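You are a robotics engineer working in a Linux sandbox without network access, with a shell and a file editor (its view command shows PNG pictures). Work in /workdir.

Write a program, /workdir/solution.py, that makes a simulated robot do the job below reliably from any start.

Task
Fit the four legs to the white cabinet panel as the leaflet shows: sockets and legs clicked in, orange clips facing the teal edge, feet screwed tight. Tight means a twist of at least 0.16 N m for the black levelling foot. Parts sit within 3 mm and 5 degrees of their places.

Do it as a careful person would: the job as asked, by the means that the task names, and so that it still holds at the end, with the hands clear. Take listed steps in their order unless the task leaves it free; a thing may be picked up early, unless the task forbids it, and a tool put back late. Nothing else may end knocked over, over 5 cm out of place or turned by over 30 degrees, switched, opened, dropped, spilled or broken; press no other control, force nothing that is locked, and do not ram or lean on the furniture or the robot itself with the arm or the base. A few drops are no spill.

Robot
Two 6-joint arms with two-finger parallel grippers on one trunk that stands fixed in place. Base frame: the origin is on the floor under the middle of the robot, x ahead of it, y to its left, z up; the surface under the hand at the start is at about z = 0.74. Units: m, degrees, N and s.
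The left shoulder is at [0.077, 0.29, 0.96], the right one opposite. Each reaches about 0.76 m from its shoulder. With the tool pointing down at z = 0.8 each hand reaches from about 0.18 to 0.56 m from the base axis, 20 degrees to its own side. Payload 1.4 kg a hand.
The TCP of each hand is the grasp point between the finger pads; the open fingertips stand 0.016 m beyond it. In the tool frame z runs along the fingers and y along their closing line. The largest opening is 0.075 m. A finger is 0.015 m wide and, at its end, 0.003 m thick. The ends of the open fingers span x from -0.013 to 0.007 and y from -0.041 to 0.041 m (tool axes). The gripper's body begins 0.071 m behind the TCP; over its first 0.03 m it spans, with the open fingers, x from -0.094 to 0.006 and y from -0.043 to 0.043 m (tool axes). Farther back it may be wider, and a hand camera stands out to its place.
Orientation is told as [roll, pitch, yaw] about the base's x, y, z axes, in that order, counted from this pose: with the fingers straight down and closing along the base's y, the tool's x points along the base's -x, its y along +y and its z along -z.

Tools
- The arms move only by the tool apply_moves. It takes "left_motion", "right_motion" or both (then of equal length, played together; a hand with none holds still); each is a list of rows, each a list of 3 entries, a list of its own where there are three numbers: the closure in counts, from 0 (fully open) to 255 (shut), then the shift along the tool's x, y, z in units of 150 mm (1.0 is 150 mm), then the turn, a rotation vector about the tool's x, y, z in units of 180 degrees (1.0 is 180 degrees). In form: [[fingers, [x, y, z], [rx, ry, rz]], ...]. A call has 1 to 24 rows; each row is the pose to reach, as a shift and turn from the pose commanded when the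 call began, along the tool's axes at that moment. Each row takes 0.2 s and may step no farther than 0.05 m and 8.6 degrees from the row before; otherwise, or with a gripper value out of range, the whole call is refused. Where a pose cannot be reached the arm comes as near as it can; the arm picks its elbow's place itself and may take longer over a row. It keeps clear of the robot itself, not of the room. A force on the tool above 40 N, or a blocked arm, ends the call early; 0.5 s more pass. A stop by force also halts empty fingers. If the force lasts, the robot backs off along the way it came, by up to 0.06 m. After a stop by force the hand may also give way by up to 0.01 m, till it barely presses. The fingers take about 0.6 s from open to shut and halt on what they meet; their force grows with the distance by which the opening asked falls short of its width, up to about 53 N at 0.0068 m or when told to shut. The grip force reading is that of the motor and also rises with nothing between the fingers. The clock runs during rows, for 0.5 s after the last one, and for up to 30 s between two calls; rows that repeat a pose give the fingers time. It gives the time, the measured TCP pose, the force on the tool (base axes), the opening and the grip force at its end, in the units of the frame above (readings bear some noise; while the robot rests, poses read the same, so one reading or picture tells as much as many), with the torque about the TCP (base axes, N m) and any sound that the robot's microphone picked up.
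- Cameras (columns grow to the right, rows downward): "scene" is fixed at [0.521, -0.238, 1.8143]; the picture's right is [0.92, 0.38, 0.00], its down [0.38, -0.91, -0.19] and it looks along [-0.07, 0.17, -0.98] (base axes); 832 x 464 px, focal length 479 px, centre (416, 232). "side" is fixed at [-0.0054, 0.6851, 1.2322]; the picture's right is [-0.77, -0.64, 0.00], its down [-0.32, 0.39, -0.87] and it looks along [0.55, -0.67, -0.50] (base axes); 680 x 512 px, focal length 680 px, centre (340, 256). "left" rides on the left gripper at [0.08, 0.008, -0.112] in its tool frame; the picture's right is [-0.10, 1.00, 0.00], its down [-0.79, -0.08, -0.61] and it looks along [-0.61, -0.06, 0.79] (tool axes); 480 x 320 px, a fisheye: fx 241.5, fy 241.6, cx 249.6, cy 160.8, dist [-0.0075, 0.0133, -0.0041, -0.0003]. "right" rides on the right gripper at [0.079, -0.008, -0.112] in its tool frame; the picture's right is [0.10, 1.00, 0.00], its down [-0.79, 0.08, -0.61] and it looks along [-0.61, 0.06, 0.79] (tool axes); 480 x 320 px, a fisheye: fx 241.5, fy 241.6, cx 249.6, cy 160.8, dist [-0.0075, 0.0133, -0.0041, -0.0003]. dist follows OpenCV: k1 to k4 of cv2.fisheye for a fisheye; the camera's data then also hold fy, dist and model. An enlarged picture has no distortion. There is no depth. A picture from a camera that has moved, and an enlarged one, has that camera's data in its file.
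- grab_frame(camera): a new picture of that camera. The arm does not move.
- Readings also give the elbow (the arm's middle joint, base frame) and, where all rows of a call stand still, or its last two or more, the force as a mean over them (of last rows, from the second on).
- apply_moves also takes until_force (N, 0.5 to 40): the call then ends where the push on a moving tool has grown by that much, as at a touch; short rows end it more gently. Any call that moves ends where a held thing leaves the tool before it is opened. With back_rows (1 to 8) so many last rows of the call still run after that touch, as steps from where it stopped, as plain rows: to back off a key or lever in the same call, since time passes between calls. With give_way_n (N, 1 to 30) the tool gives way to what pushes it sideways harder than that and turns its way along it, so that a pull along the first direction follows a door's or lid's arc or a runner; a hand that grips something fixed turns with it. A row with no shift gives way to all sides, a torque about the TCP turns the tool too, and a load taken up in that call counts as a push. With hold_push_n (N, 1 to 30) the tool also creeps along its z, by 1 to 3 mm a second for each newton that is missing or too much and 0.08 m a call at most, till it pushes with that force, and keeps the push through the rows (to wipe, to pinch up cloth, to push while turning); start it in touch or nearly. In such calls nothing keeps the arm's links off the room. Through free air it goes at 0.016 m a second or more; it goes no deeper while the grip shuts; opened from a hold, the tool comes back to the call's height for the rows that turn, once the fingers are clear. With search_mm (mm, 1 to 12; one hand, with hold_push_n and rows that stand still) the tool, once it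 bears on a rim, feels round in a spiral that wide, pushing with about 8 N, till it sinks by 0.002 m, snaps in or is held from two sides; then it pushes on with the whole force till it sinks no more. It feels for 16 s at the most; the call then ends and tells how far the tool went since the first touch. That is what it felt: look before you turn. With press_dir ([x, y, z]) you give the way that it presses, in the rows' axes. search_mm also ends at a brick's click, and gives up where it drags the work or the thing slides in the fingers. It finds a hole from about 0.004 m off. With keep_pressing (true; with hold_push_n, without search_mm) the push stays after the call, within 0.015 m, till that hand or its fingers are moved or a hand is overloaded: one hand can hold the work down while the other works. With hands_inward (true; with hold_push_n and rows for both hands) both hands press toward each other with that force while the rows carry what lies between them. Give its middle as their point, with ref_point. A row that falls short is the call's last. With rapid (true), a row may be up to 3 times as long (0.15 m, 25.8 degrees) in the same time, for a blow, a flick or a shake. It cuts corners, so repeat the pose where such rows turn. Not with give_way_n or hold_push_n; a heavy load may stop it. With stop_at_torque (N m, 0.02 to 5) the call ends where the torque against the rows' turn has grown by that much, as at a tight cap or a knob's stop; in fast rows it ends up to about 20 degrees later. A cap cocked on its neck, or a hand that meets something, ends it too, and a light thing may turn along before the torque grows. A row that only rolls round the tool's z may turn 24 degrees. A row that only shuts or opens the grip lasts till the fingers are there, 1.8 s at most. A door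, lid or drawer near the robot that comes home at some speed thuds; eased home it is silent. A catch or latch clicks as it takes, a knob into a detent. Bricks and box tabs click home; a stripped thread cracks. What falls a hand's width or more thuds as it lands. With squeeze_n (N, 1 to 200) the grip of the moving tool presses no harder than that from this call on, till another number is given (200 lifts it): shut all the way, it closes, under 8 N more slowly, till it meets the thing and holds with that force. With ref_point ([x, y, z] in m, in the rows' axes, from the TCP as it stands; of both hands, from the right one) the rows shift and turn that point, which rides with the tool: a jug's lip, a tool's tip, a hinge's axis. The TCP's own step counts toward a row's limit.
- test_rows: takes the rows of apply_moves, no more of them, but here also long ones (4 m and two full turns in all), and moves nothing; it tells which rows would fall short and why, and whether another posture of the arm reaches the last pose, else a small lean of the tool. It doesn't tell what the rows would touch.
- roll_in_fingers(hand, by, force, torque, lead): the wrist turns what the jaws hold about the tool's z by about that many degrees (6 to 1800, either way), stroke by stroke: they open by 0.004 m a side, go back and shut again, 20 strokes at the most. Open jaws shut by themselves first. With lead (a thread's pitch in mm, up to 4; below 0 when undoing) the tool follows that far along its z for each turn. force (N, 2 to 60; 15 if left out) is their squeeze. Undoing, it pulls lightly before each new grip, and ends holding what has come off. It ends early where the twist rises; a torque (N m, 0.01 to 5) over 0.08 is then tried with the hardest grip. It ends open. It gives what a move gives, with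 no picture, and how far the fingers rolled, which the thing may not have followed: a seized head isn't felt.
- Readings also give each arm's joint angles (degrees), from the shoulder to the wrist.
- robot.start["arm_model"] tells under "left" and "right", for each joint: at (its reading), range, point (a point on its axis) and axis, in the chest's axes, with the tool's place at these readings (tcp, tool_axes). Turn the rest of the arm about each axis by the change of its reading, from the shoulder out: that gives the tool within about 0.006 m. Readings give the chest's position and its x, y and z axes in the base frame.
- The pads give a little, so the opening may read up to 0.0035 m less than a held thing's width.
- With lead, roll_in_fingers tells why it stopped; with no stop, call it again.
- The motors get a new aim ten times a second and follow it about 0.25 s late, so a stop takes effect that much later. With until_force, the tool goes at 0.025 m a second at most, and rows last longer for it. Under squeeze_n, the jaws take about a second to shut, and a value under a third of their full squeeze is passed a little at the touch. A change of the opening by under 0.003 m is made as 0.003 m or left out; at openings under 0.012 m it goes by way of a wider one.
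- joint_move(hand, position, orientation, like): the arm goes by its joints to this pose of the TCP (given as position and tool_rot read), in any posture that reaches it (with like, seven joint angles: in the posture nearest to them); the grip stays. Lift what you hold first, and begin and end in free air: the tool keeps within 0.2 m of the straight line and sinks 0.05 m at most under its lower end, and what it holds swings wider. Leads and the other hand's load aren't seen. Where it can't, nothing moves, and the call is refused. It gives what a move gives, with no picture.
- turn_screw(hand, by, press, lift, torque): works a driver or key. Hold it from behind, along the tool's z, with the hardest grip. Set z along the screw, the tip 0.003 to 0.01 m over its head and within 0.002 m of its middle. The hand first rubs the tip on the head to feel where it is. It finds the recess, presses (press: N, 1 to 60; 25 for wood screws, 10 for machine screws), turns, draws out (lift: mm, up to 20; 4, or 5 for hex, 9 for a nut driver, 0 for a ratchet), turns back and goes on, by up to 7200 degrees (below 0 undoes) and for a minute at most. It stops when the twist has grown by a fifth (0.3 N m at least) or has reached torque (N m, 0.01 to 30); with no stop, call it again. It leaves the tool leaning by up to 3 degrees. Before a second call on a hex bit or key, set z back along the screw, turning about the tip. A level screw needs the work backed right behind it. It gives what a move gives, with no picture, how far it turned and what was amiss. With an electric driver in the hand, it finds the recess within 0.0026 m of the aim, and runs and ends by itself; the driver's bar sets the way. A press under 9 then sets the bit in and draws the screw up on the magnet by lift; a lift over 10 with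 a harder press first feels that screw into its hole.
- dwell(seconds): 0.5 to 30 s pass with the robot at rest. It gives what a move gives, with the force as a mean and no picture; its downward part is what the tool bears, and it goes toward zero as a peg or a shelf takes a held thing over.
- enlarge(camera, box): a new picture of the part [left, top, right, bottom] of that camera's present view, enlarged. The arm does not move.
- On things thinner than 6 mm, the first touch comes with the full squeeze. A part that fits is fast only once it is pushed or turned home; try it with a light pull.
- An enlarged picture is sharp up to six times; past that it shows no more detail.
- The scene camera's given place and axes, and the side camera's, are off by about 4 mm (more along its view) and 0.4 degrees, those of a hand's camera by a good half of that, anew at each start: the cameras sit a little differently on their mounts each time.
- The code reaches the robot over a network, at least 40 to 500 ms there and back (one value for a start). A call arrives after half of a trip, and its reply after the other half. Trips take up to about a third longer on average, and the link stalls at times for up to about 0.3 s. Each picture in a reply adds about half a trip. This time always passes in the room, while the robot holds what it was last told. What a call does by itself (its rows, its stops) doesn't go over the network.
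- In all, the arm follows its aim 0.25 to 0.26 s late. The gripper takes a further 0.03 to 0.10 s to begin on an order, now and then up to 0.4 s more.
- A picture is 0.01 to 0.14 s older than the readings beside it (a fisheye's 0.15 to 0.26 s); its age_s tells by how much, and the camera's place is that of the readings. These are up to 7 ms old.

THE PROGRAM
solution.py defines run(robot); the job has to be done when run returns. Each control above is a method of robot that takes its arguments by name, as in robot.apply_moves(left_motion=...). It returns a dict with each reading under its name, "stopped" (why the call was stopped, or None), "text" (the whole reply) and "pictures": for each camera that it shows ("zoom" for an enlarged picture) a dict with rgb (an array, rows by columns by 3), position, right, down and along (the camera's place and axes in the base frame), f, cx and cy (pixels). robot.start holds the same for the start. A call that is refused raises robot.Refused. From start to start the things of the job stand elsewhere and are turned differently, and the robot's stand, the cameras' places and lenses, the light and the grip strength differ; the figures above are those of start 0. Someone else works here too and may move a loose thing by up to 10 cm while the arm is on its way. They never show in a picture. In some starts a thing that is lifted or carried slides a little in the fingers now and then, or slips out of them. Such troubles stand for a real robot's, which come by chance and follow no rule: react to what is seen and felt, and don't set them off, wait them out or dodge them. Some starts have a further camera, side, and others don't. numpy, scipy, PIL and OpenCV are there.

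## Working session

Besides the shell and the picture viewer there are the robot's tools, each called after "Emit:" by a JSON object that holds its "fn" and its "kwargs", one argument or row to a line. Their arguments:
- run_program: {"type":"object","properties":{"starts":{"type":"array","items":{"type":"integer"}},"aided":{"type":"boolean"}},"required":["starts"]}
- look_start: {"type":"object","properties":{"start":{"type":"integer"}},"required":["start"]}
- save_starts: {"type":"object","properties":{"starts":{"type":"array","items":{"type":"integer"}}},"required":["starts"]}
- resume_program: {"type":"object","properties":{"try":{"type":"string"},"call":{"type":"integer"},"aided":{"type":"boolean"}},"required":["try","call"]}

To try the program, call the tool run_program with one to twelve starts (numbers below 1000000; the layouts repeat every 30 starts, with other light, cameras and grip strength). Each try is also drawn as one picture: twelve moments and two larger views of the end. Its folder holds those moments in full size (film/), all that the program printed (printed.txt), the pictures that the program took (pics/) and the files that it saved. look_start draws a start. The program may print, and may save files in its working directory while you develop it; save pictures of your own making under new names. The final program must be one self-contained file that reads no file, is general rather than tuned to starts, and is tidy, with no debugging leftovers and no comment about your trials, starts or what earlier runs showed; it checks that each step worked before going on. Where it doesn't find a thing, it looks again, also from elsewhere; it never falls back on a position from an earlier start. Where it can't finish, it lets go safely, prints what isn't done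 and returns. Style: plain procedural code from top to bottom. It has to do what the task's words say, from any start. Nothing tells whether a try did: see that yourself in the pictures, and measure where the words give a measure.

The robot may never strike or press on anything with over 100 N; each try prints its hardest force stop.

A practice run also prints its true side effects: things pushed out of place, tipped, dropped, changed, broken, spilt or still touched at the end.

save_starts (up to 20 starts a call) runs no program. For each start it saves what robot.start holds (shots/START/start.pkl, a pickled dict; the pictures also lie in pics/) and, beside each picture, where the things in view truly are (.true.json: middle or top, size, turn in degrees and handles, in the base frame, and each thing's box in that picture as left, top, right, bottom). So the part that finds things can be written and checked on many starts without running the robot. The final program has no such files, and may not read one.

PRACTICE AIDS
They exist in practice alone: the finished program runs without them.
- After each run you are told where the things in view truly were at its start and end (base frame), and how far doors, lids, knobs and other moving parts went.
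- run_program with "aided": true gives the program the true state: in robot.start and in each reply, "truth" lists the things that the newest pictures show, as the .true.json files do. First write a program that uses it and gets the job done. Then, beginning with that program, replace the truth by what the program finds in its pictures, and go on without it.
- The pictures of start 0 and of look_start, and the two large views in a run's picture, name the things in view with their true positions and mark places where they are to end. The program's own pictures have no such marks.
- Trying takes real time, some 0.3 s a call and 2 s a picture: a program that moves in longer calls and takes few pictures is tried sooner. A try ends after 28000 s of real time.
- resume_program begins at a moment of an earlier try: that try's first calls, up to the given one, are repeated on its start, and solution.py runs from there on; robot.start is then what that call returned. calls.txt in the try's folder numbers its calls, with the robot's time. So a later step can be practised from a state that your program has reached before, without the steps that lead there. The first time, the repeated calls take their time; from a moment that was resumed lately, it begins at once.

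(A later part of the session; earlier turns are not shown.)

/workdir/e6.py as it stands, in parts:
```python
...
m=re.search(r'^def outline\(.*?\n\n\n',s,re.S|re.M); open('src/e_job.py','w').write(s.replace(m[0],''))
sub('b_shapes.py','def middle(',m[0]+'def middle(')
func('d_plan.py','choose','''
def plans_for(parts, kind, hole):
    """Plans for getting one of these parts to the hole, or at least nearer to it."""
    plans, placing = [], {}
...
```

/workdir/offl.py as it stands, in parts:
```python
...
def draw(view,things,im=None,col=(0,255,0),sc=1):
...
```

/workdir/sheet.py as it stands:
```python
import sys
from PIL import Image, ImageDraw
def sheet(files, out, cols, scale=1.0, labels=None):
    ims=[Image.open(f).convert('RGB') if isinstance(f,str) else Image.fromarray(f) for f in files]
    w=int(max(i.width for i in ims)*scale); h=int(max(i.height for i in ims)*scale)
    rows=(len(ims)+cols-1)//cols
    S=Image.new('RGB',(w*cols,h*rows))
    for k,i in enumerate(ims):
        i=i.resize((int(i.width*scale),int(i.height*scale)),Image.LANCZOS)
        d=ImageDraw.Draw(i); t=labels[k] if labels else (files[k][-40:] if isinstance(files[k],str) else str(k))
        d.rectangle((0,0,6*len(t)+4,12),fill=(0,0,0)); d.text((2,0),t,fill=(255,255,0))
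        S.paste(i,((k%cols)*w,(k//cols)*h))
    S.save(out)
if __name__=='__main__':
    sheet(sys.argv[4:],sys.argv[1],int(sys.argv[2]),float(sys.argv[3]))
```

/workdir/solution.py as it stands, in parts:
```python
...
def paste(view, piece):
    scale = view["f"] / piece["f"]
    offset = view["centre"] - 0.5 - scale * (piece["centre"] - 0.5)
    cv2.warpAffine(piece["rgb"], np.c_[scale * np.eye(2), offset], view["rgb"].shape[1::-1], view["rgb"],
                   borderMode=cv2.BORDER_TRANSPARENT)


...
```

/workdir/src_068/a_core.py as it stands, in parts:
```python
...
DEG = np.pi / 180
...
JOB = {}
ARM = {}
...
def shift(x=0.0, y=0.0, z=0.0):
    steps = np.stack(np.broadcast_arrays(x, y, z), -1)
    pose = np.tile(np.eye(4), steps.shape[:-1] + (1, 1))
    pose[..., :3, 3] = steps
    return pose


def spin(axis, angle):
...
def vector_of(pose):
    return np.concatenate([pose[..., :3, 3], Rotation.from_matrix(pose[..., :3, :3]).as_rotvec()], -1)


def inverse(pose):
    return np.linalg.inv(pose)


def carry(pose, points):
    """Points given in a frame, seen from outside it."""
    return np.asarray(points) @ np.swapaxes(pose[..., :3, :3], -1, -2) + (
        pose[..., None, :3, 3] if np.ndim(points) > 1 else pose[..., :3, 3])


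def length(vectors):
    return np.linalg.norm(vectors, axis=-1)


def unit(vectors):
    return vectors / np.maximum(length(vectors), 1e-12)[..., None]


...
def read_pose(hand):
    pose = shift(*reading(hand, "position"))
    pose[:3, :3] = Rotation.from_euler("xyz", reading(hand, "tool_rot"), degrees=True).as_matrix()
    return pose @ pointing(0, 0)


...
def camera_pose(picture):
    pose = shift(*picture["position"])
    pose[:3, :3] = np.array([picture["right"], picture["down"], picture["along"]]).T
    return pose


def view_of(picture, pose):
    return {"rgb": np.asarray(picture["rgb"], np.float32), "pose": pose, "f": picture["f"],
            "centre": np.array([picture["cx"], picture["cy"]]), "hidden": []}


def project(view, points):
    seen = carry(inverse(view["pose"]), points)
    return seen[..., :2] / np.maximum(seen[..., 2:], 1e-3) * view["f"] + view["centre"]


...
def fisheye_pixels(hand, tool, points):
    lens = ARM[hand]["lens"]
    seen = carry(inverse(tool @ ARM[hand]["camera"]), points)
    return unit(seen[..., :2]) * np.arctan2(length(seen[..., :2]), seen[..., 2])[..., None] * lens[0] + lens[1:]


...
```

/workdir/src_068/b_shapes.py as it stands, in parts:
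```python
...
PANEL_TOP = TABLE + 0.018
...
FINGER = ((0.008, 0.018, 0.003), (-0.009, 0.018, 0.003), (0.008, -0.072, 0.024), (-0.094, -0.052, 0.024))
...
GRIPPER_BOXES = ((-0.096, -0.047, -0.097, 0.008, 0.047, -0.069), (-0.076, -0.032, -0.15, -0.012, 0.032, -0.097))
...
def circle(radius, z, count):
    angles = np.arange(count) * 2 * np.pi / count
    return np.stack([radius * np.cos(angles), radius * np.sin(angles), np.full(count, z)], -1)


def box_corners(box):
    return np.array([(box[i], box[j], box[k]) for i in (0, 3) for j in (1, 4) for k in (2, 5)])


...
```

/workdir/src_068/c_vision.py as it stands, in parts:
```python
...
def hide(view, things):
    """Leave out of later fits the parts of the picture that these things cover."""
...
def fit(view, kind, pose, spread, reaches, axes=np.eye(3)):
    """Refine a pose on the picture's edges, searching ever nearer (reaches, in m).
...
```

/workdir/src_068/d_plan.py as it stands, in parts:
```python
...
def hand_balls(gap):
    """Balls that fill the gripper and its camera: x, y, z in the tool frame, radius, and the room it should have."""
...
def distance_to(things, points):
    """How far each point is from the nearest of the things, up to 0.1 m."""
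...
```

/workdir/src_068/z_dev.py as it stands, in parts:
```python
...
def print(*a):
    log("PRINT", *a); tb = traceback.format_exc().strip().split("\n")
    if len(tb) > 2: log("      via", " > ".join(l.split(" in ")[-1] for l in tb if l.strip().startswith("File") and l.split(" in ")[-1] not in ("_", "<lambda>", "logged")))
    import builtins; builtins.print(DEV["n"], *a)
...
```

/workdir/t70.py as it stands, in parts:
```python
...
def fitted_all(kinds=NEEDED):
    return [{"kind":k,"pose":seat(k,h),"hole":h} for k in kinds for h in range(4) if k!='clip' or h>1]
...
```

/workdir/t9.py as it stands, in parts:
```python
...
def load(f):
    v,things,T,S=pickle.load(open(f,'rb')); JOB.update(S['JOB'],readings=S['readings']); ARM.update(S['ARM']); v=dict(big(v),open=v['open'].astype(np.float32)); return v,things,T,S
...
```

View /workdir/o.png

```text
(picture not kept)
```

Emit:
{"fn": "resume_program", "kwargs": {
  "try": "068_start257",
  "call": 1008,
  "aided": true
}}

```text
start 257: the program ran to its end; ended at 1880 s after 4 calls; force stops 0; side effects: leg foot is still touched; picture: runs/070_start257/film.png
truly, at the start (base frame, m): white cabinet panel middle [0.459, 0.054, 0.749], turned -180.0 degrees; orange plinth clip middle [0.552, 0.267, 0.748], turned -66.0 degrees; orange plinth clip middle [0.625, -0.355, 0.748], turned -90.0 degrees; black leg socket middle [0.372, 0.231, 0.764], turned -87.0 degrees; grey cabinet leg middle [0.259, 0.342, 0.756], turned -84.0 degrees; black levelling foot middle [0.285, 0.251, 0.757], turned 90.0 degrees; black leg socket middle [0.406, -0.23, 0.764], turned -78.0 degrees; grey cabinet leg middle [0.614, -0.282, 0.756], turned -119.0 degrees; black levelling foot middle [0.28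, -0.141, 0.757], turned 5.0 degrees; black leg socket middle [0.649, 0.277, 0.76], turned -162.0 degrees; grey cabinet leg middle [0.332, 0.397, 0.756], turned -114.0 degrees; black levelling foot middle [0.342, 0.325, 0.757], turned -90.0 degrees; black leg socket middle [0.487, -0.121, 0.76], turned -13.0 degrees; grey cabinet leg middle [0.456, -0.35, 0.756], turned -130.0 degrees; black levelling foot middle [0.312, -0.247, 0.757], turned 150.0 degrees; socket rack middle [0.45, -0.221, 0.748], turned -78.0 degrees
truly, at the end (base frame, m): white cabinet panel middle [0.454, 0.052, 0.751], turned 178.0 degrees; orange plinth clip middle [0.561, 0.13, 0.795], turned -180.0 degrees; orange plinth clip middle [0.352, 0.137, 0.795], turned 179.0 degrees; black leg socket middle [0.561, 0.122, 0.767], turned 62.0 degrees; grey cabinet leg middle [0.351, 0.129, 0.814], turned 60.0 degrees; black levelling foot middle [0.346, -0.02, 0.863], turned 23.0 degrees; black leg socket middle [0.346, -0.022, 0.77], turned -9.0 degrees; grey cabinet leg middle [0.346, -0.021, 0.817], turned -59.0 degrees; black levelling foot middle [0.556, -0.027, 0.863], turned -58.0 degrees; black leg socket middle [0.351, 0.128, 0.767], turned 121.0 degrees; grey cabinet leg middle [0.556, -0.027, 0.817], turned 153.0 degrees; black levelling foot middle [0.561, 0.123, 0.86], turned 164.0 degrees; black leg socket middle [0.556, -0.028, 0.77], turned 85.0 degrees; grey cabinet leg middle [0.561, 0.123, 0.814], turned -162.0 degrees; black levelling foot middle [0.459, 0.048, 0.786], turned -14.0 degrees; socket rack middle [0.417, 0.233, 0.748], turned -87.0 degrees
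left [0.0946, 0.4982, 1.0151] [0.3, -5.2, 79.8] [-0.4, -0.7, 1.2] 0.0725
right [0.4274, 0.0473, 0.8222] [19.0, -12.9, -55.4] [2.4, 2.2, -9.2] 0.0719
[('white cabine', [0.454, 0.052, 0.751]), ('black levell', [0.346, -0.02, 0.863]), ('black levell', [0.556, -0.027, 0.863]), ('black levell', [0.561, 0.123, 0.86]), ('black levell', [0.459, 0.048, 0.786])]
```

```bash
cd /workdir && cp solution_068.py solution.py && python - <<'E'
from PIL import Image
import glob
fs=sorted(glob.glob('runs/070_start257/pics/*.png'))[-4:]; print(fs)
sc=Image.open(fs[0]).convert('RGB').crop((340,160,540,360)).resize((700,700),Image.BICUBIC)
sd=Image.open(fs[1]).convert('RGB').crop((280,80,480,280)).resize((700,700),Image.BICUBIC)
r=Image.open(fs[3]).convert('RGB').resize((960,640),Image.BICUBIC)
S=Image.new('RGB',(1400,1340)); S.paste(sc,(0,0)); S.paste(sd,(700,0)); S.paste(r,(0,700)); S.save('o.png')
E
sed -n 1,60p src/b_shapes.py
```

```text
['runs/070_start257/pics/1079_scene.png', 'runs/070_start257/pics/1080_side.png', 'runs/070_start257/pics/1081_left.png', 'runs/070_start257/pics/1082_right.png']


# ---------------------------------------------------------------- shapes

# Tubes round the z axis: inner radius, outer radius, bottom, top. Boxes: two opposite corners.
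TUBES = {
    "socket": [(0, 0.0073, 0, 0.012), (0, 0.0275, 0.012, 0.016), (0.0175, 0.0217, 0.016, 0.040)],
    "leg": [(0, 0.016, 0, 0.064), (0, 0.0155, 0.064, 0.100)],
    "clip": [(0.0168, 0.022, 0, 0.016)],
    "foot": [(0.0168, 0.021, 0, 0.024), (0, 0.0278, 0.024, 0.034)],
    "shoulder": [(0, 0.06, -0.1, 0.065)],
    "mast": [(0, 0.06, 0.8, 1.8)],
}
BOXES = {
    "clip": [((0.021, -0.006, 0, 0.036, 0.006, 0.016)), ((0.036, -0.022, 0, 0.040, 0.022, 0.016))],
    "panel": [(-0.12, -0.15, -0.018, 0.126, 0.15, 0)],
    "rack": [(-0.032, -0.078, -0.016, 0.032, 0.078, 0)],
    "leaflet": [(0, -0.21, -0.02, 0.3, 0.21, 0)],
    "beam": [(-0.08, -0.43, 0.80, 0.165, 0.43, 0.872)],
    "table": [(-2, -2, -1, 2, 2, 0)],
    "cabinet": [(0.1, -1, -0.5, 1.2, -0.015, 0.185)],
}
BODY = [{"kind": "beam", "pose": np.eye(4)}, {"kind": "mast", "pose": np.eye(4)}] + [
    {"kind": "shoulder", "pose": shift(*SHOULDER[hand])} for hand in HANDS]
HEIGHT = {"socket": 0.040, "leg": 0.100, "clip": 0.016, "foot": 0.034, "panel": 0, "beam": 0.872}
NEEDED = {"socket": 4, "leg": 4, "clip": 2, "foot": 4}
PITCH = 0.004
# The tilts at which a part can come to rest, and at which it may lean on something after a fall.
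RESTS = {"socket": (0, 29, 104, 180), "leg": (90, 0), "clip": (0,), "foot": (0, 74, 180)}
LEANS = {"socket": range(15, 180, 25), "leg": (65, 78, 102, 115), "clip": (-20, 20), "foot": range(15, 180, 25)}
# The panel's frame lies in the middle of its white top, with x toward the teal edge.
PANEL_TOP = TABLE + 0.018
HOLES = np.array([(x, y, 0) for x in (-0.075, 0.075) for y in (-0.105, 0.105)])
# Corners of a finger in the tool frame: x, z and its thickness there.
FINGER = ((0.008, 0.018, 0.003), (-0.009, 0.018, 0.003), (0.008, -0.072, 0.024), (-0.094, -0.052, 0.024))
FINGERTIP = np.array([(x, y, 0.016) for x in (-0.008, 0.007) for y in (-0.003, 0.003)])
GRIPPER_BOXES = ((-0.096, -0.047, -0.097, 0.008, 0.047, -0.069), (-0.076, -0.032, -0.15, -0.012, 0.032, -0.097))
CAMERA_TILT = 38 * DEG


def circle(radius, z, count):
    angles = np.arange(count) * 2 * np.pi / count
    return np.stack([radius * np.cos(angles), radius * np.sin(angles), np.full(count, z)], -1)


def box_corners(box):
    return np.array([(box[i], box[j], box[k]) for i in (0, 3) for j in (1, 4) for k in (2, 5)])


def hull_points(kind, count=12):
    """Points that span a thing."""
    rings = [circle(outer, z, count) for _, outer, *ends in TUBES.get(kind, []) for z in ends]
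    return np.concatenate(rings + [box_corners(box) for box in BOXES.get(kind, [])])


def outline(thing):
    return carry(thing["pose"], hull_points(thing["kind"]))


def middle(kind, pose):
```

View /workdir/o.png

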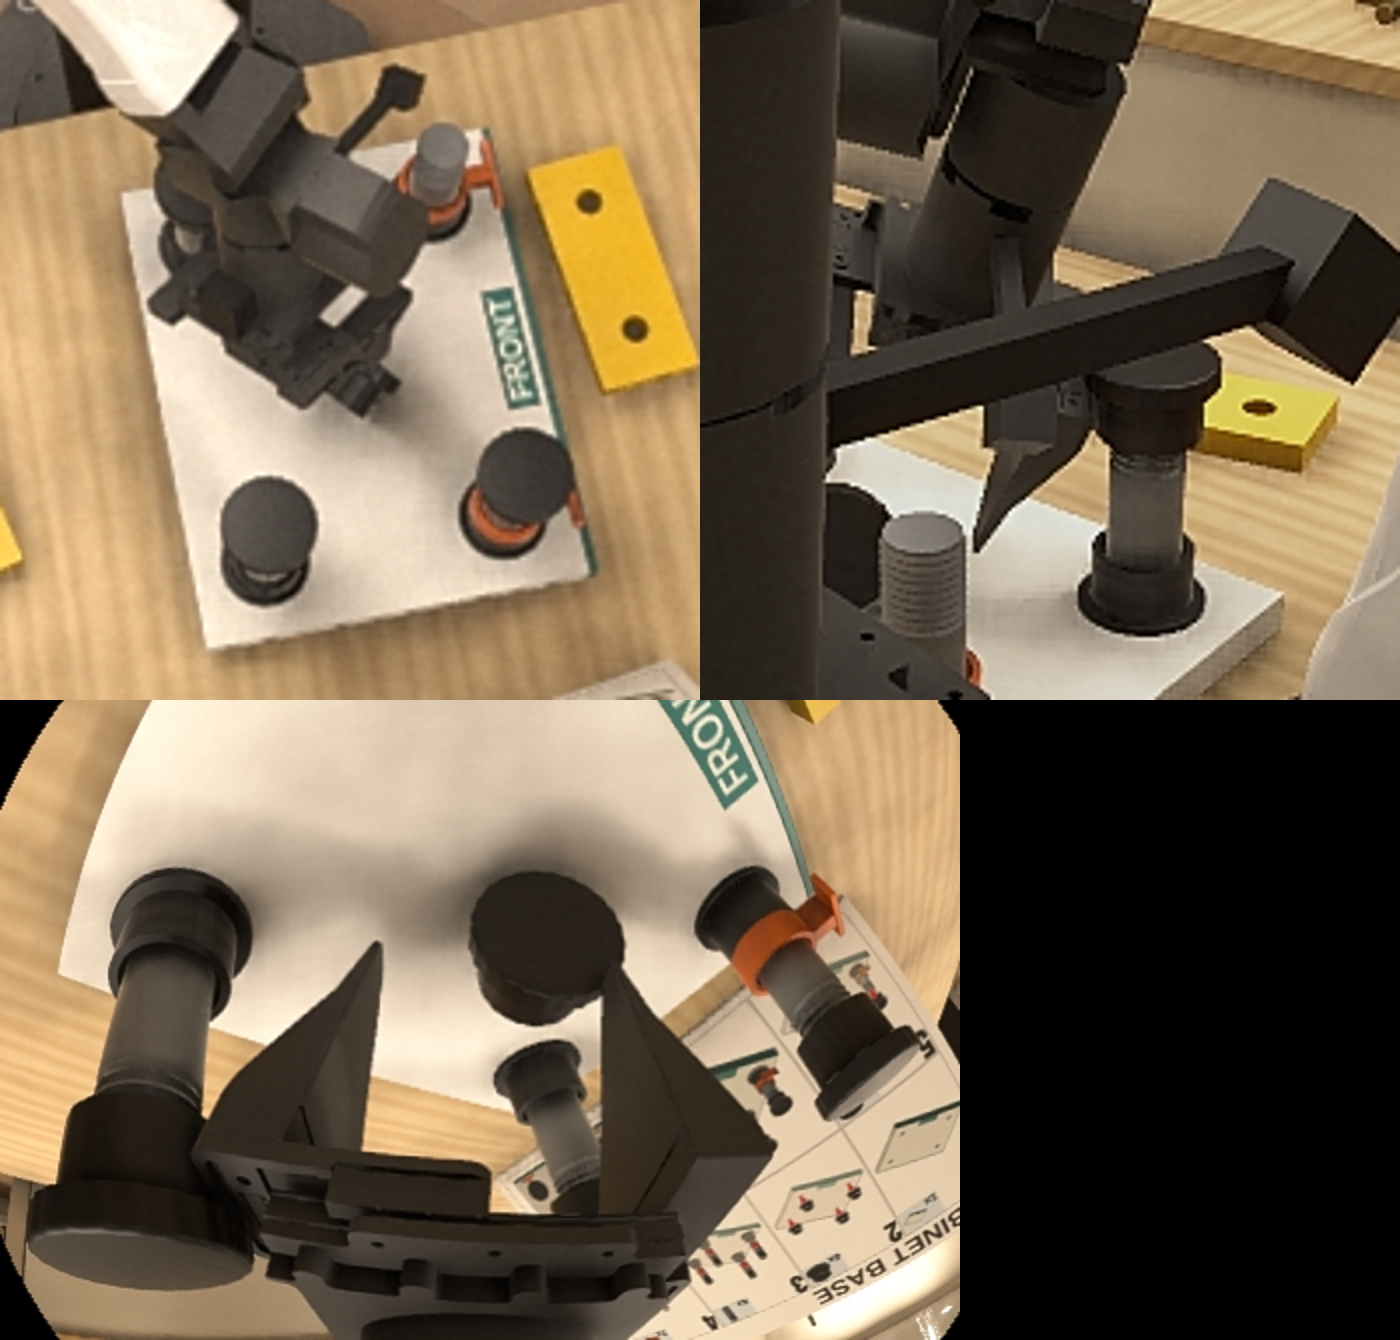

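```bash
cd /workdir && cat runs/070_start257/pics/1082_right.json; echo; cat > t75.py <<'E'
exec(open('offl.py').read())
import json
from PIL import Image
d=json.load(open('runs/070_start257/pics/1082_right.json'))
JOB['readings']={'right_position':[0.4274, 0.0473, 0.8222],'right_tool_rot':[19.0, -12.9, -55.4]}
cam=inverse(read_pose('right'))@camera_pose(d); print(cam)
def ray(u,v):
    p=(np.array([u,v])-(d['cx'],d['cy']))/d['f']; th=length(p)
    return cam[:3,:3]@np.append(unit(p)*np.sin(th),np.cos(th))
for name,(u,v) in {'tipL':(376,241),'tipR':(611,262),'kneeL':(240,375),'heelL':(194,448),'slideL':(232,512),'innerL':(363,448),'heelR':(776,440),'innerR':(603,455),'baseR':(690,545),'bodyL':(266,570),'bodyR':(690,590)}.items():
    r=ray(u/2,v/2)
    print(name,[np.round(cam[:3,3]+r*(x-cam[0,3])/r[0],4) for x in (0.007,0.0)])
# overlay of the present balls
ARM['right']={'camera':cam,'lens':np.array([d['f'],d['cx'],d['cy']])}
im=np.array(Image.open('runs/070_start257/pics/1082_right.png').convert('RGB').resize((1440,960),Image.BICUBIC))
im=np.clip(255*(im/255.)**0.55,0,255).astype(np.uint8)
for b in hand_balls(0.072):
    if b[0]>0.02 or b[0]<-0.02: continue
    c=fisheye_pixels('right',np.eye(4),b[None,:3])[0]*3
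    cv2.circle(im,(int(c[0]),int(c[1])),int(3*d['f']*b[3]/length(b[:3]-cam[:3,3])),(0,255,0),1)
Image.fromarray(im).save('o.png')
E
python t75.py
```

```text
{"position": [0.3348, 0.1063, 0.9041], "right": [0.6797, 0.6722, 0.2937], "down": [0.2556, -0.5922, 0.7642], "along": [0.6876, -0.4444, -0.5743], "f": 241.5, "cx": 249.6, "cy": 160.8, "fy": 241.6, "dist": [-0.0075, 0.0133, -0.0041, -0.0003], "model": "fisheye", "age_s": 0.2}
[[ 0.0976 -0.7872 -0.609   0.0803]
 [ 0.9953  0.0775  0.0593 -0.007 ]
 [ 0.0004 -0.6118  0.7911 -0.1107]
 [ 0.      0.      0.      1.    ]]
tipL [array([ 0.007 , -0.0388,  0.0209]), array([ 0.    , -0.0418,  0.0335])]
tipR [array([0.007 , 0.036 , 0.0201]), array([0.    , 0.0401, 0.0326])]
kneeL [array([ 0.007 , -0.0575, -0.0421]), array([ 0.    , -0.0623, -0.0356])]
heelL [array([ 0.007 , -0.0597, -0.0633]), array([ 0.    , -0.0647, -0.0588])]
slideL [array([ 0.007 , -0.0464, -0.0753]), array([ 0.    , -0.0501, -0.0719])]
innerL [array([ 0.007 , -0.0255, -0.0574]), array([-0.    , -0.0272, -0.0523])]
heelR [array([ 0.007 ,  0.0636, -0.0516]), array([ 0.    ,  0.0703, -0.046 ])]
innerR [array([ 0.007 ,  0.0204, -0.0554]), array([ 0.    ,  0.023 , -0.0501])]
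baseR [array([ 0.007 ,  0.0341, -0.0758]), array([ 0.    ,  0.038 , -0.0725])]
bodyL [array([ 0.007 , -0.0371, -0.0846]), array([ 0.    , -0.0399, -0.0822])]
bodyR [array([ 0.007 ,  0.0321, -0.0846]), array([ 0.    ,  0.0358, -0.0821])]
```

View /workdir/o.png

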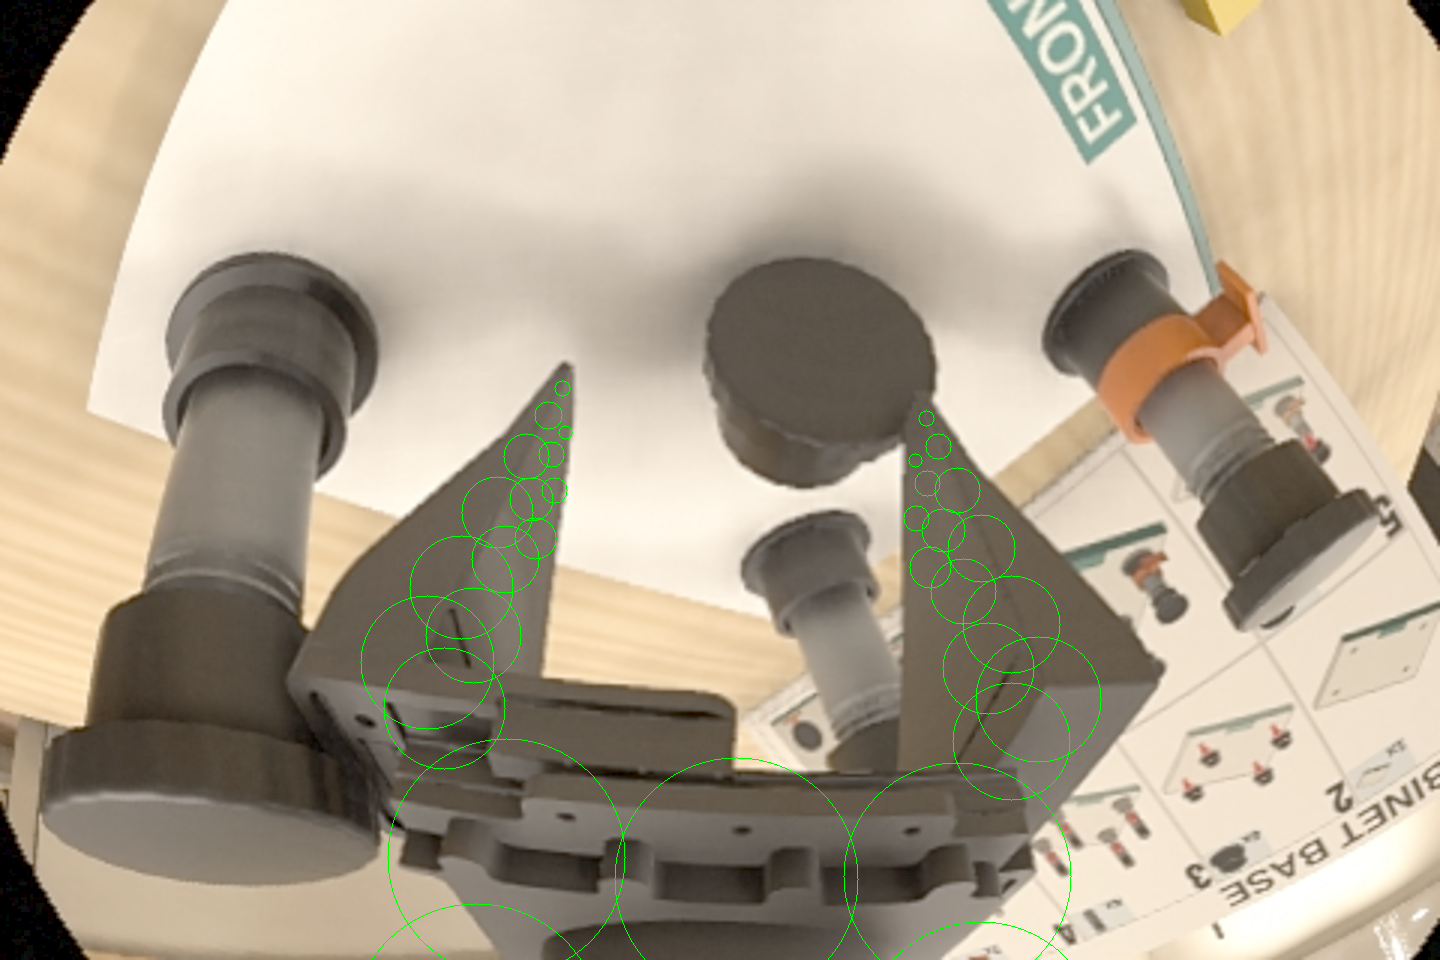

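```bash
cd /workdir && cat > t76.py <<'E'
import sys,re
for run in sys.argv[1:]:
    L=[l.split() for l in open('runs/%s/calls.txt'%run)]
    s=''
    for l in L:
        s+={'apply_moves':'a','enlarge':'e','dwell':'d','joint_move':'J','grab_frame':'\n%s G'%l[0]}.get(l[3],'?')
    print(run); print('\n'.join(re.sub(r'a{6,}',lambda m:'(%d)'%len(m.group()),x)[:150] for x in s.split('\n')))
E
python t76.py 068_start251 068_start249 068_start252
```

```text
068_start251
JJ
3 GeeeeeeaadeadeadeadeadeadeadeadeadeadeaJaadeadeadeadeadeadeadeadeadeadeaJ
76 Geeeeeeadae(8)eadee(12)J
113 Geeeeeeadae(6)eadee(10)J
146 Geeeeeeade(7)eaadee(9)J
179 Geeeeeeaade(7)eadee(10)J
213 Geeeeeeaadeaaaaaeeaadeeee(14)de(7)JaaaJ
266 Geeeeeeaade(7)eeaadeeee(9)de(10)J
315 Geeeeeeadae(6)eaadeee(11)de(7)J
360 Geeeeeeadae(8)de(7)de(8)eaadeee(10)de(8)J
426 Geeeeeeadae(8)eadee(24)JadeaJ
480 Geeeeeeaadae(15)J
508 Geeeeeeadeaaaaaeaadee(11)JaaadeaaJ
549 Geeeeeeaadaeaaaaaeadee(8)de(82)J(7)J(7)JaaaaaJ
686 Geeeeeeadae(8)eaadee(11)de(70)J(11)J(6)J
814 Geeeeeeade(10)eadee(8)de(69)J(7)JaaaaaJ
933 Geeeeeeade(7)eadee(9)Jade(72)J(7)JaaaaaJ
1055 GeeeeeeaadeadeaaJ
1072 Geeeeee
068_start249
JJ
3 GeeeeeeaadeadeadeadeadeadeadeadeadeadeaJaadeadeadeadeadeadeadeadeadeadeaaJ
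77 Geeeeeeaadae(9)eadee(16)J
120 Geeeeeeadae(10)eadee(10)J
157 GeeeeeeaadeaaJ
171 Geeeeeeade(7)eadee(10)J
204 Geeeeeeaade(12)eadee(11)J
244 GeeeeeeaaadeaaJaade(8)deeaaaaadeaaaaaeadeee(11)Jaaade(9)J
319 Geeeeeeadae(7)de(7)Jade(6)eadeee(11)de(8)J
384 Geeeeeeadae(8)dee(6)Jaadeaaaaaeeaadeee(12)de(8)J
453 Geeeeeeaade(12)J
477 Geeeeeeaade(9)J
498 Geeeeeeade(10)J
519 Geeeeeeade(12)J
542 Geeeeeeaade(10)J
564 Geeeeeeadae(10)deaaaaade(8)eaadeee(41)deee(15)Jaade(9)J
684 Geeeeeeadae(7)eadee(12)deaaJ
724 Geeeeeeaadae(18)de(6)Jaadae(6)eaadee(13)deaJ
797 Geeeeeeaadaeaaaaaeadee(9)de(118)J(7)J(6)J
964 Geeeeeeadae(7)eadee(13)de(108)J(10)JaaaaaJ
1128 Geeeeeeaade(7)eaadee(11)de(82)J(8)J(6)J
1264 Geeeeeeade(8)eadee(9)de(74)J(8)JaaaaaJ
1388 GeeeeeeaadeaaJaadeaJ
1408 Geeeeee
068_start252
JJ
3 GeeeeeeaadeadeaadeadeadeadeadeadeadeadeaaJaaddeadeadeadeaadeadeadeadeadeadeaJ
80 Geeeeeeaddae(8)eaadee(12)J
119 Geeeeeeaadae(11)eadee(13)J
161 Geeeeeeaade(7)eaadee(14)J
200 Geeeeeeade(9)eadee(13)J
238 Geeeeeeaade(8)eaadeee(10)de(7)J
284 Geeeeeeadae(6)eaadeee(14)Jaade(8)J
336 Geeeeeeadae(9)dee(7)Jadeaaaaaeaadeee(9)de(11)J
405 GeeeeeeaaddeaJaadeaaJadeaJadeaJadeadeaJadeaadeaadeaaJaadeaaJadeaadeaaJaadeadae(9)de(6)deaaaaaeeaadeeaaddee(8)J
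529 Geeeeeeaade(9)eeaadeeaadee(6)J
568 Geeeeeeaade(6)eeaaddee(12)de(10)J
618 Geeeeeeadae(6)eadee(12)deaJ
656 Geeeeeeadae(8)eadee(12)deaJ
696 Geeeeeeadae(9)eadee(9)de(82)J(7)JaaaaaJ
829 Geeeeeeadae(9)eadee(9)de(83)J(7)J(7)J(6)J
972 Geeeeeeaade(6)eadee(10)de(76)J(7)JaaaaaJ
1097 Geeeeeeade(8)eadee(8)dde(72)J(7)J(6)J
1219 GeeeeeeaadeaJaadeaJ
1238 Geeeeee
```

```bash
cd /workdir && cat > t77.py <<'E'
import sys,glob,re
from sheet import sheet
from PIL import Image
import numpy as np
# run lo hi (calls): pictures taken by those calls
out=[];lab=[]
for spec in sys.argv[1:]:
    run,*cs=spec.split(':')
    calls=[int(l.split()[0]) for l in open('runs/%s/calls.txt'%run) if l.split()[3] in('enlarge','grab_frame')]
    fs=[f for f in sorted(glob.glob('runs/%s/pics/*.png'%run),key=lambda p:int(re.findall(r'/(\d+)_',p)[-1])) if ('zoom' in f or 'scene' in f) and '/000_' not in f]
    assert len(fs)==len(calls),(len(fs),len(calls))
    for c in cs:
        lo,hi=map(int,(c.split('-')*2)[:2]) if '-' not in c else map(int,c.split('-'))
        for k,f in zip(calls,fs):
            if lo<=k<=hi:
                i=Image.open(f).convert('RGB'); i.thumbnail((400,400)); out.append(np.array(i)); lab.append('%s c%d %s'%(run[-3:],k,f.split('/')[-1][:-4]))
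sheet(out,'o.png',5,1.0,lab)
E
python t77.py 068_start251:487-508 068_start249:460-563 2>&1 | tail -1; python t77.py 068_start251:487-507:515-520 068_start249:460-476:484-497:505-518:526-541:549-563:571-576 068_start252:500-528:545-567
```

```text
(no output)
```

View /workdir/o.png

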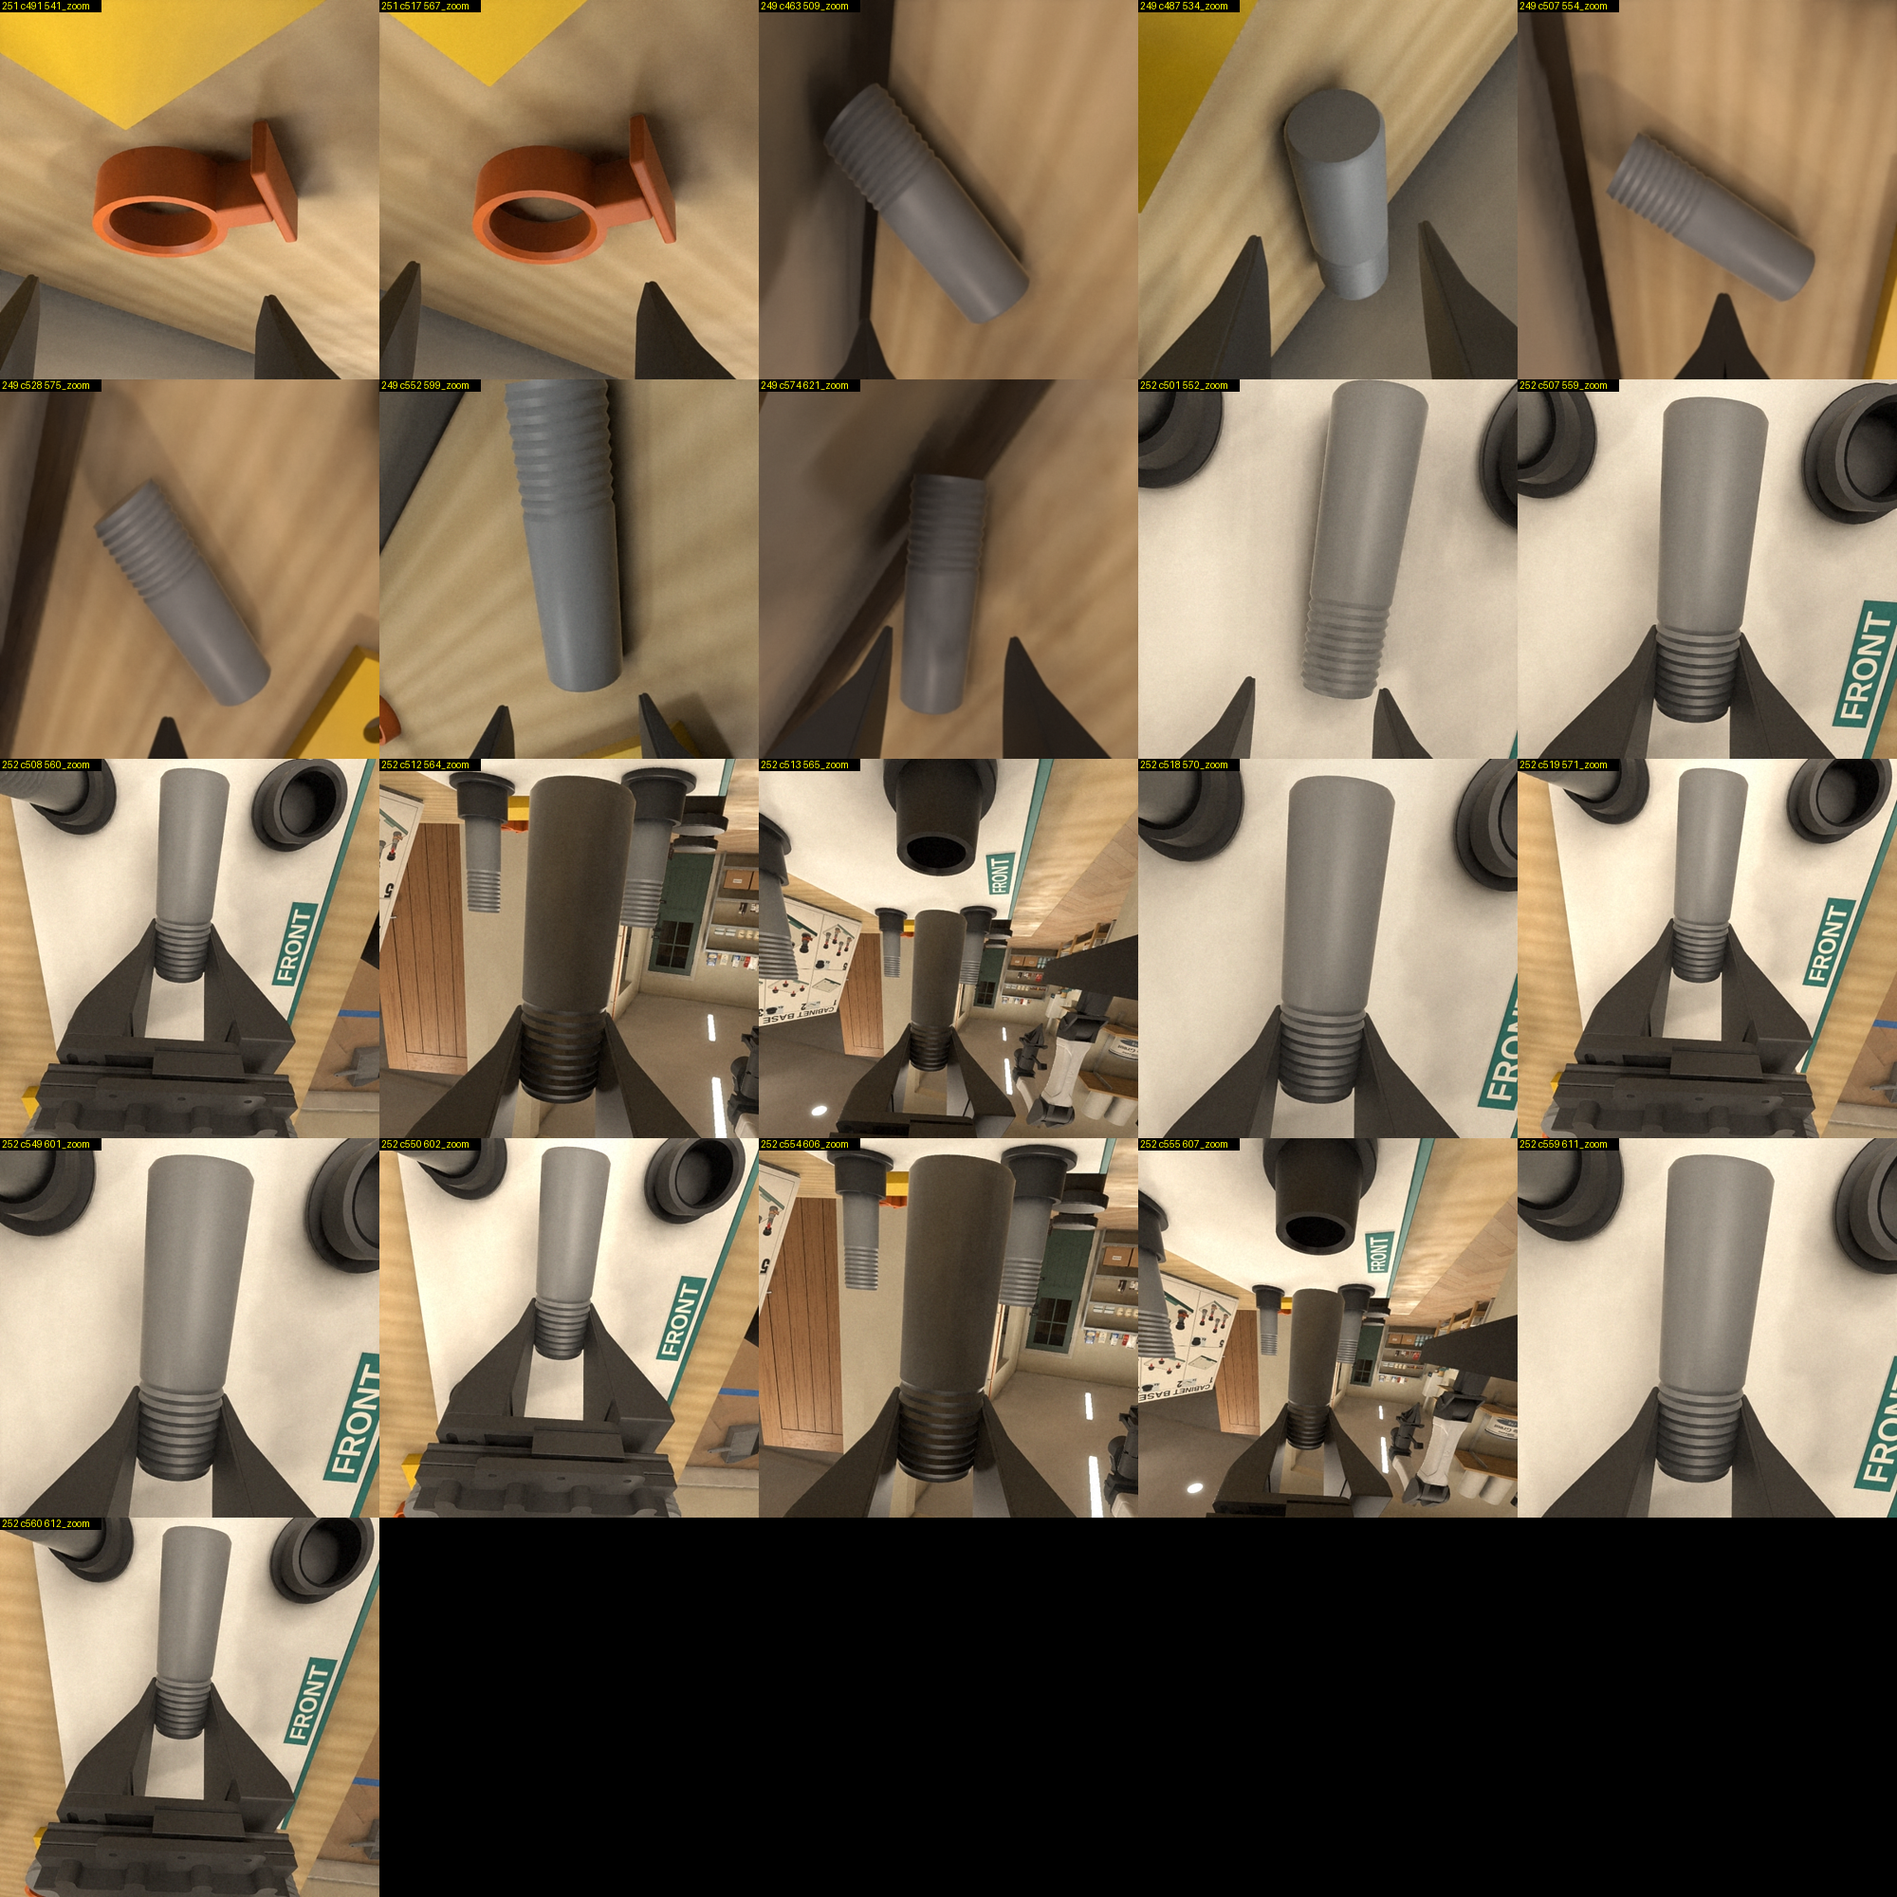

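```bash
cd /workdir && cat > t78.py <<'E'
exec(open('t70.py').read().split("if __name__")[0])
def pinhole(p,f=260,size=(1100,700),c=(600,300)):
    d=json.load(open(p+'.json')); rgb=np.array(Image.open(p+'.png').convert('RGB'))
    K=np.array([[d['f'],0,d['cx']-0.5],[0,d['fy'],d['cy']-0.5],[0,0,1]]); P=np.array([[f,0,c[0]-0.5],[0,f,c[1]-0.5],[0,0,1.]])
    m=cv2.fisheye.initUndistortRectifyMap(K,np.array(d['dist']),np.eye(3),P,size,cv2.CV_32FC1)
    return view_of(dict(rgb=cv2.remap(rgb,*m,cv2.INTER_CUBIC),f=f,cx=c[0],cy=c[1]),camera_pose(d))
for p,rd,pan in (('runs/069_start257/pics/1072_right',([0.4469, 0.0533, 0.7937],[20.8, -12.7, -55.7]),(0.458,0.054,89)),('runs/070_start257/pics/1082_right',([0.4274, 0.0473, 0.8222],[19.0, -12.9, -55.4]),(0.454,0.052,88))):
    JOB['readings']={'right_position':rd[0],'right_tool_rot':rd[1]}
    v=pinhole(p); v['plain']=False; tool=read_pose('right')
    JOB.update(panel={'kind':'panel','pose':shift(pan[0],pan[1]-0.003,PANEL_TOP)@spin('z',pan[2]*DEG)},fixtures=[],fitted=[])
    gap=0.0548 if '069' in p else 0.072
    for side in (-1,1):
        v['hidden'].append(project(v,carry(tool,[(x, side * (gap / 2 + y), z) for x, z, thick in FINGER for y in (-0.002, thick + 0.006)])))
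    v['hidden']+=[project(v, carry(tool, box_corners(box))) for box in GRIPPER_BOXES]
    hide(v,[]); pose=JOB['panel']['pose']
    r=fit(v,'panel',pose,(0.02,0.02,0.02,0.08,0.08,0.08),(0.03,0.02,0.015,0.01,0.006,0.004,0.002,0.001)); print(r['share'],r['outline'],vector_of(r['pose']@inverse(pose)))
    JOB['panel']['pose']=r['pose']; F=[f for f in fitted_all() if not(f['kind']=='foot' and f['hole']==3)]
    for f in F:
        if f['kind']=='foot': f['pose']=f['pose']@shift(z=-0.012)
    foot=min([f for f in F if f['kind']=='foot'],key=lambda f:carry(inverse(tool),f['pose'][:3,3])[1]); 
    s=fit(v,'foot',foot['pose'],(0.004,0.004,0.004,0.02,0.02,0.01),(0.006,0.004,0.002,0.001)); print('foot',s['share'],s['outline'],vector_of(inverse(foot['pose'])@s['pose']))
    for g in (gap,0.072):
      b=hand_balls(g); 
      for f in (foot,s):
        room=distance_to([f],carry(tool,b[:,:3]))-b[:,3]; k=room.argmin(); print(' gap',g,'room',room[k],b[k])
    pts=carry(inverse(tool)@s['pose'],np.vstack([circle(0.0278,0.024,72),circle(0.0278,0.034,72)])); k=pts[:,1].argsort()[::-1][:40:5]; print(pts[k])
    im=draw(v,F+[r]); 
Image.fromarray(im).save('o.png')
E
python t78.py
```

```text
0.4512379570344908 226 [ 0.0132  0.0995 -0.0009  0.1355 -0.0173 -0.0113]Traceback (most recent call last):
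  File "/workdir/t78.py", line 21, in <module>
    s=fit(v,'foot',foot['pose'],(0.004,0.004,0.004,0.02,0.02,0.01),(0.006,0.004,0.002,0.001)); print('foot',s['share'],s['outline'],vector_of(inverse(foot['pose'])@s['pose']))
  File "<string>", line 104, in fit
  File "<string>", line 66, in edge_steps
  File "<string>", line 366, in on_table
KeyError: 'table'
```

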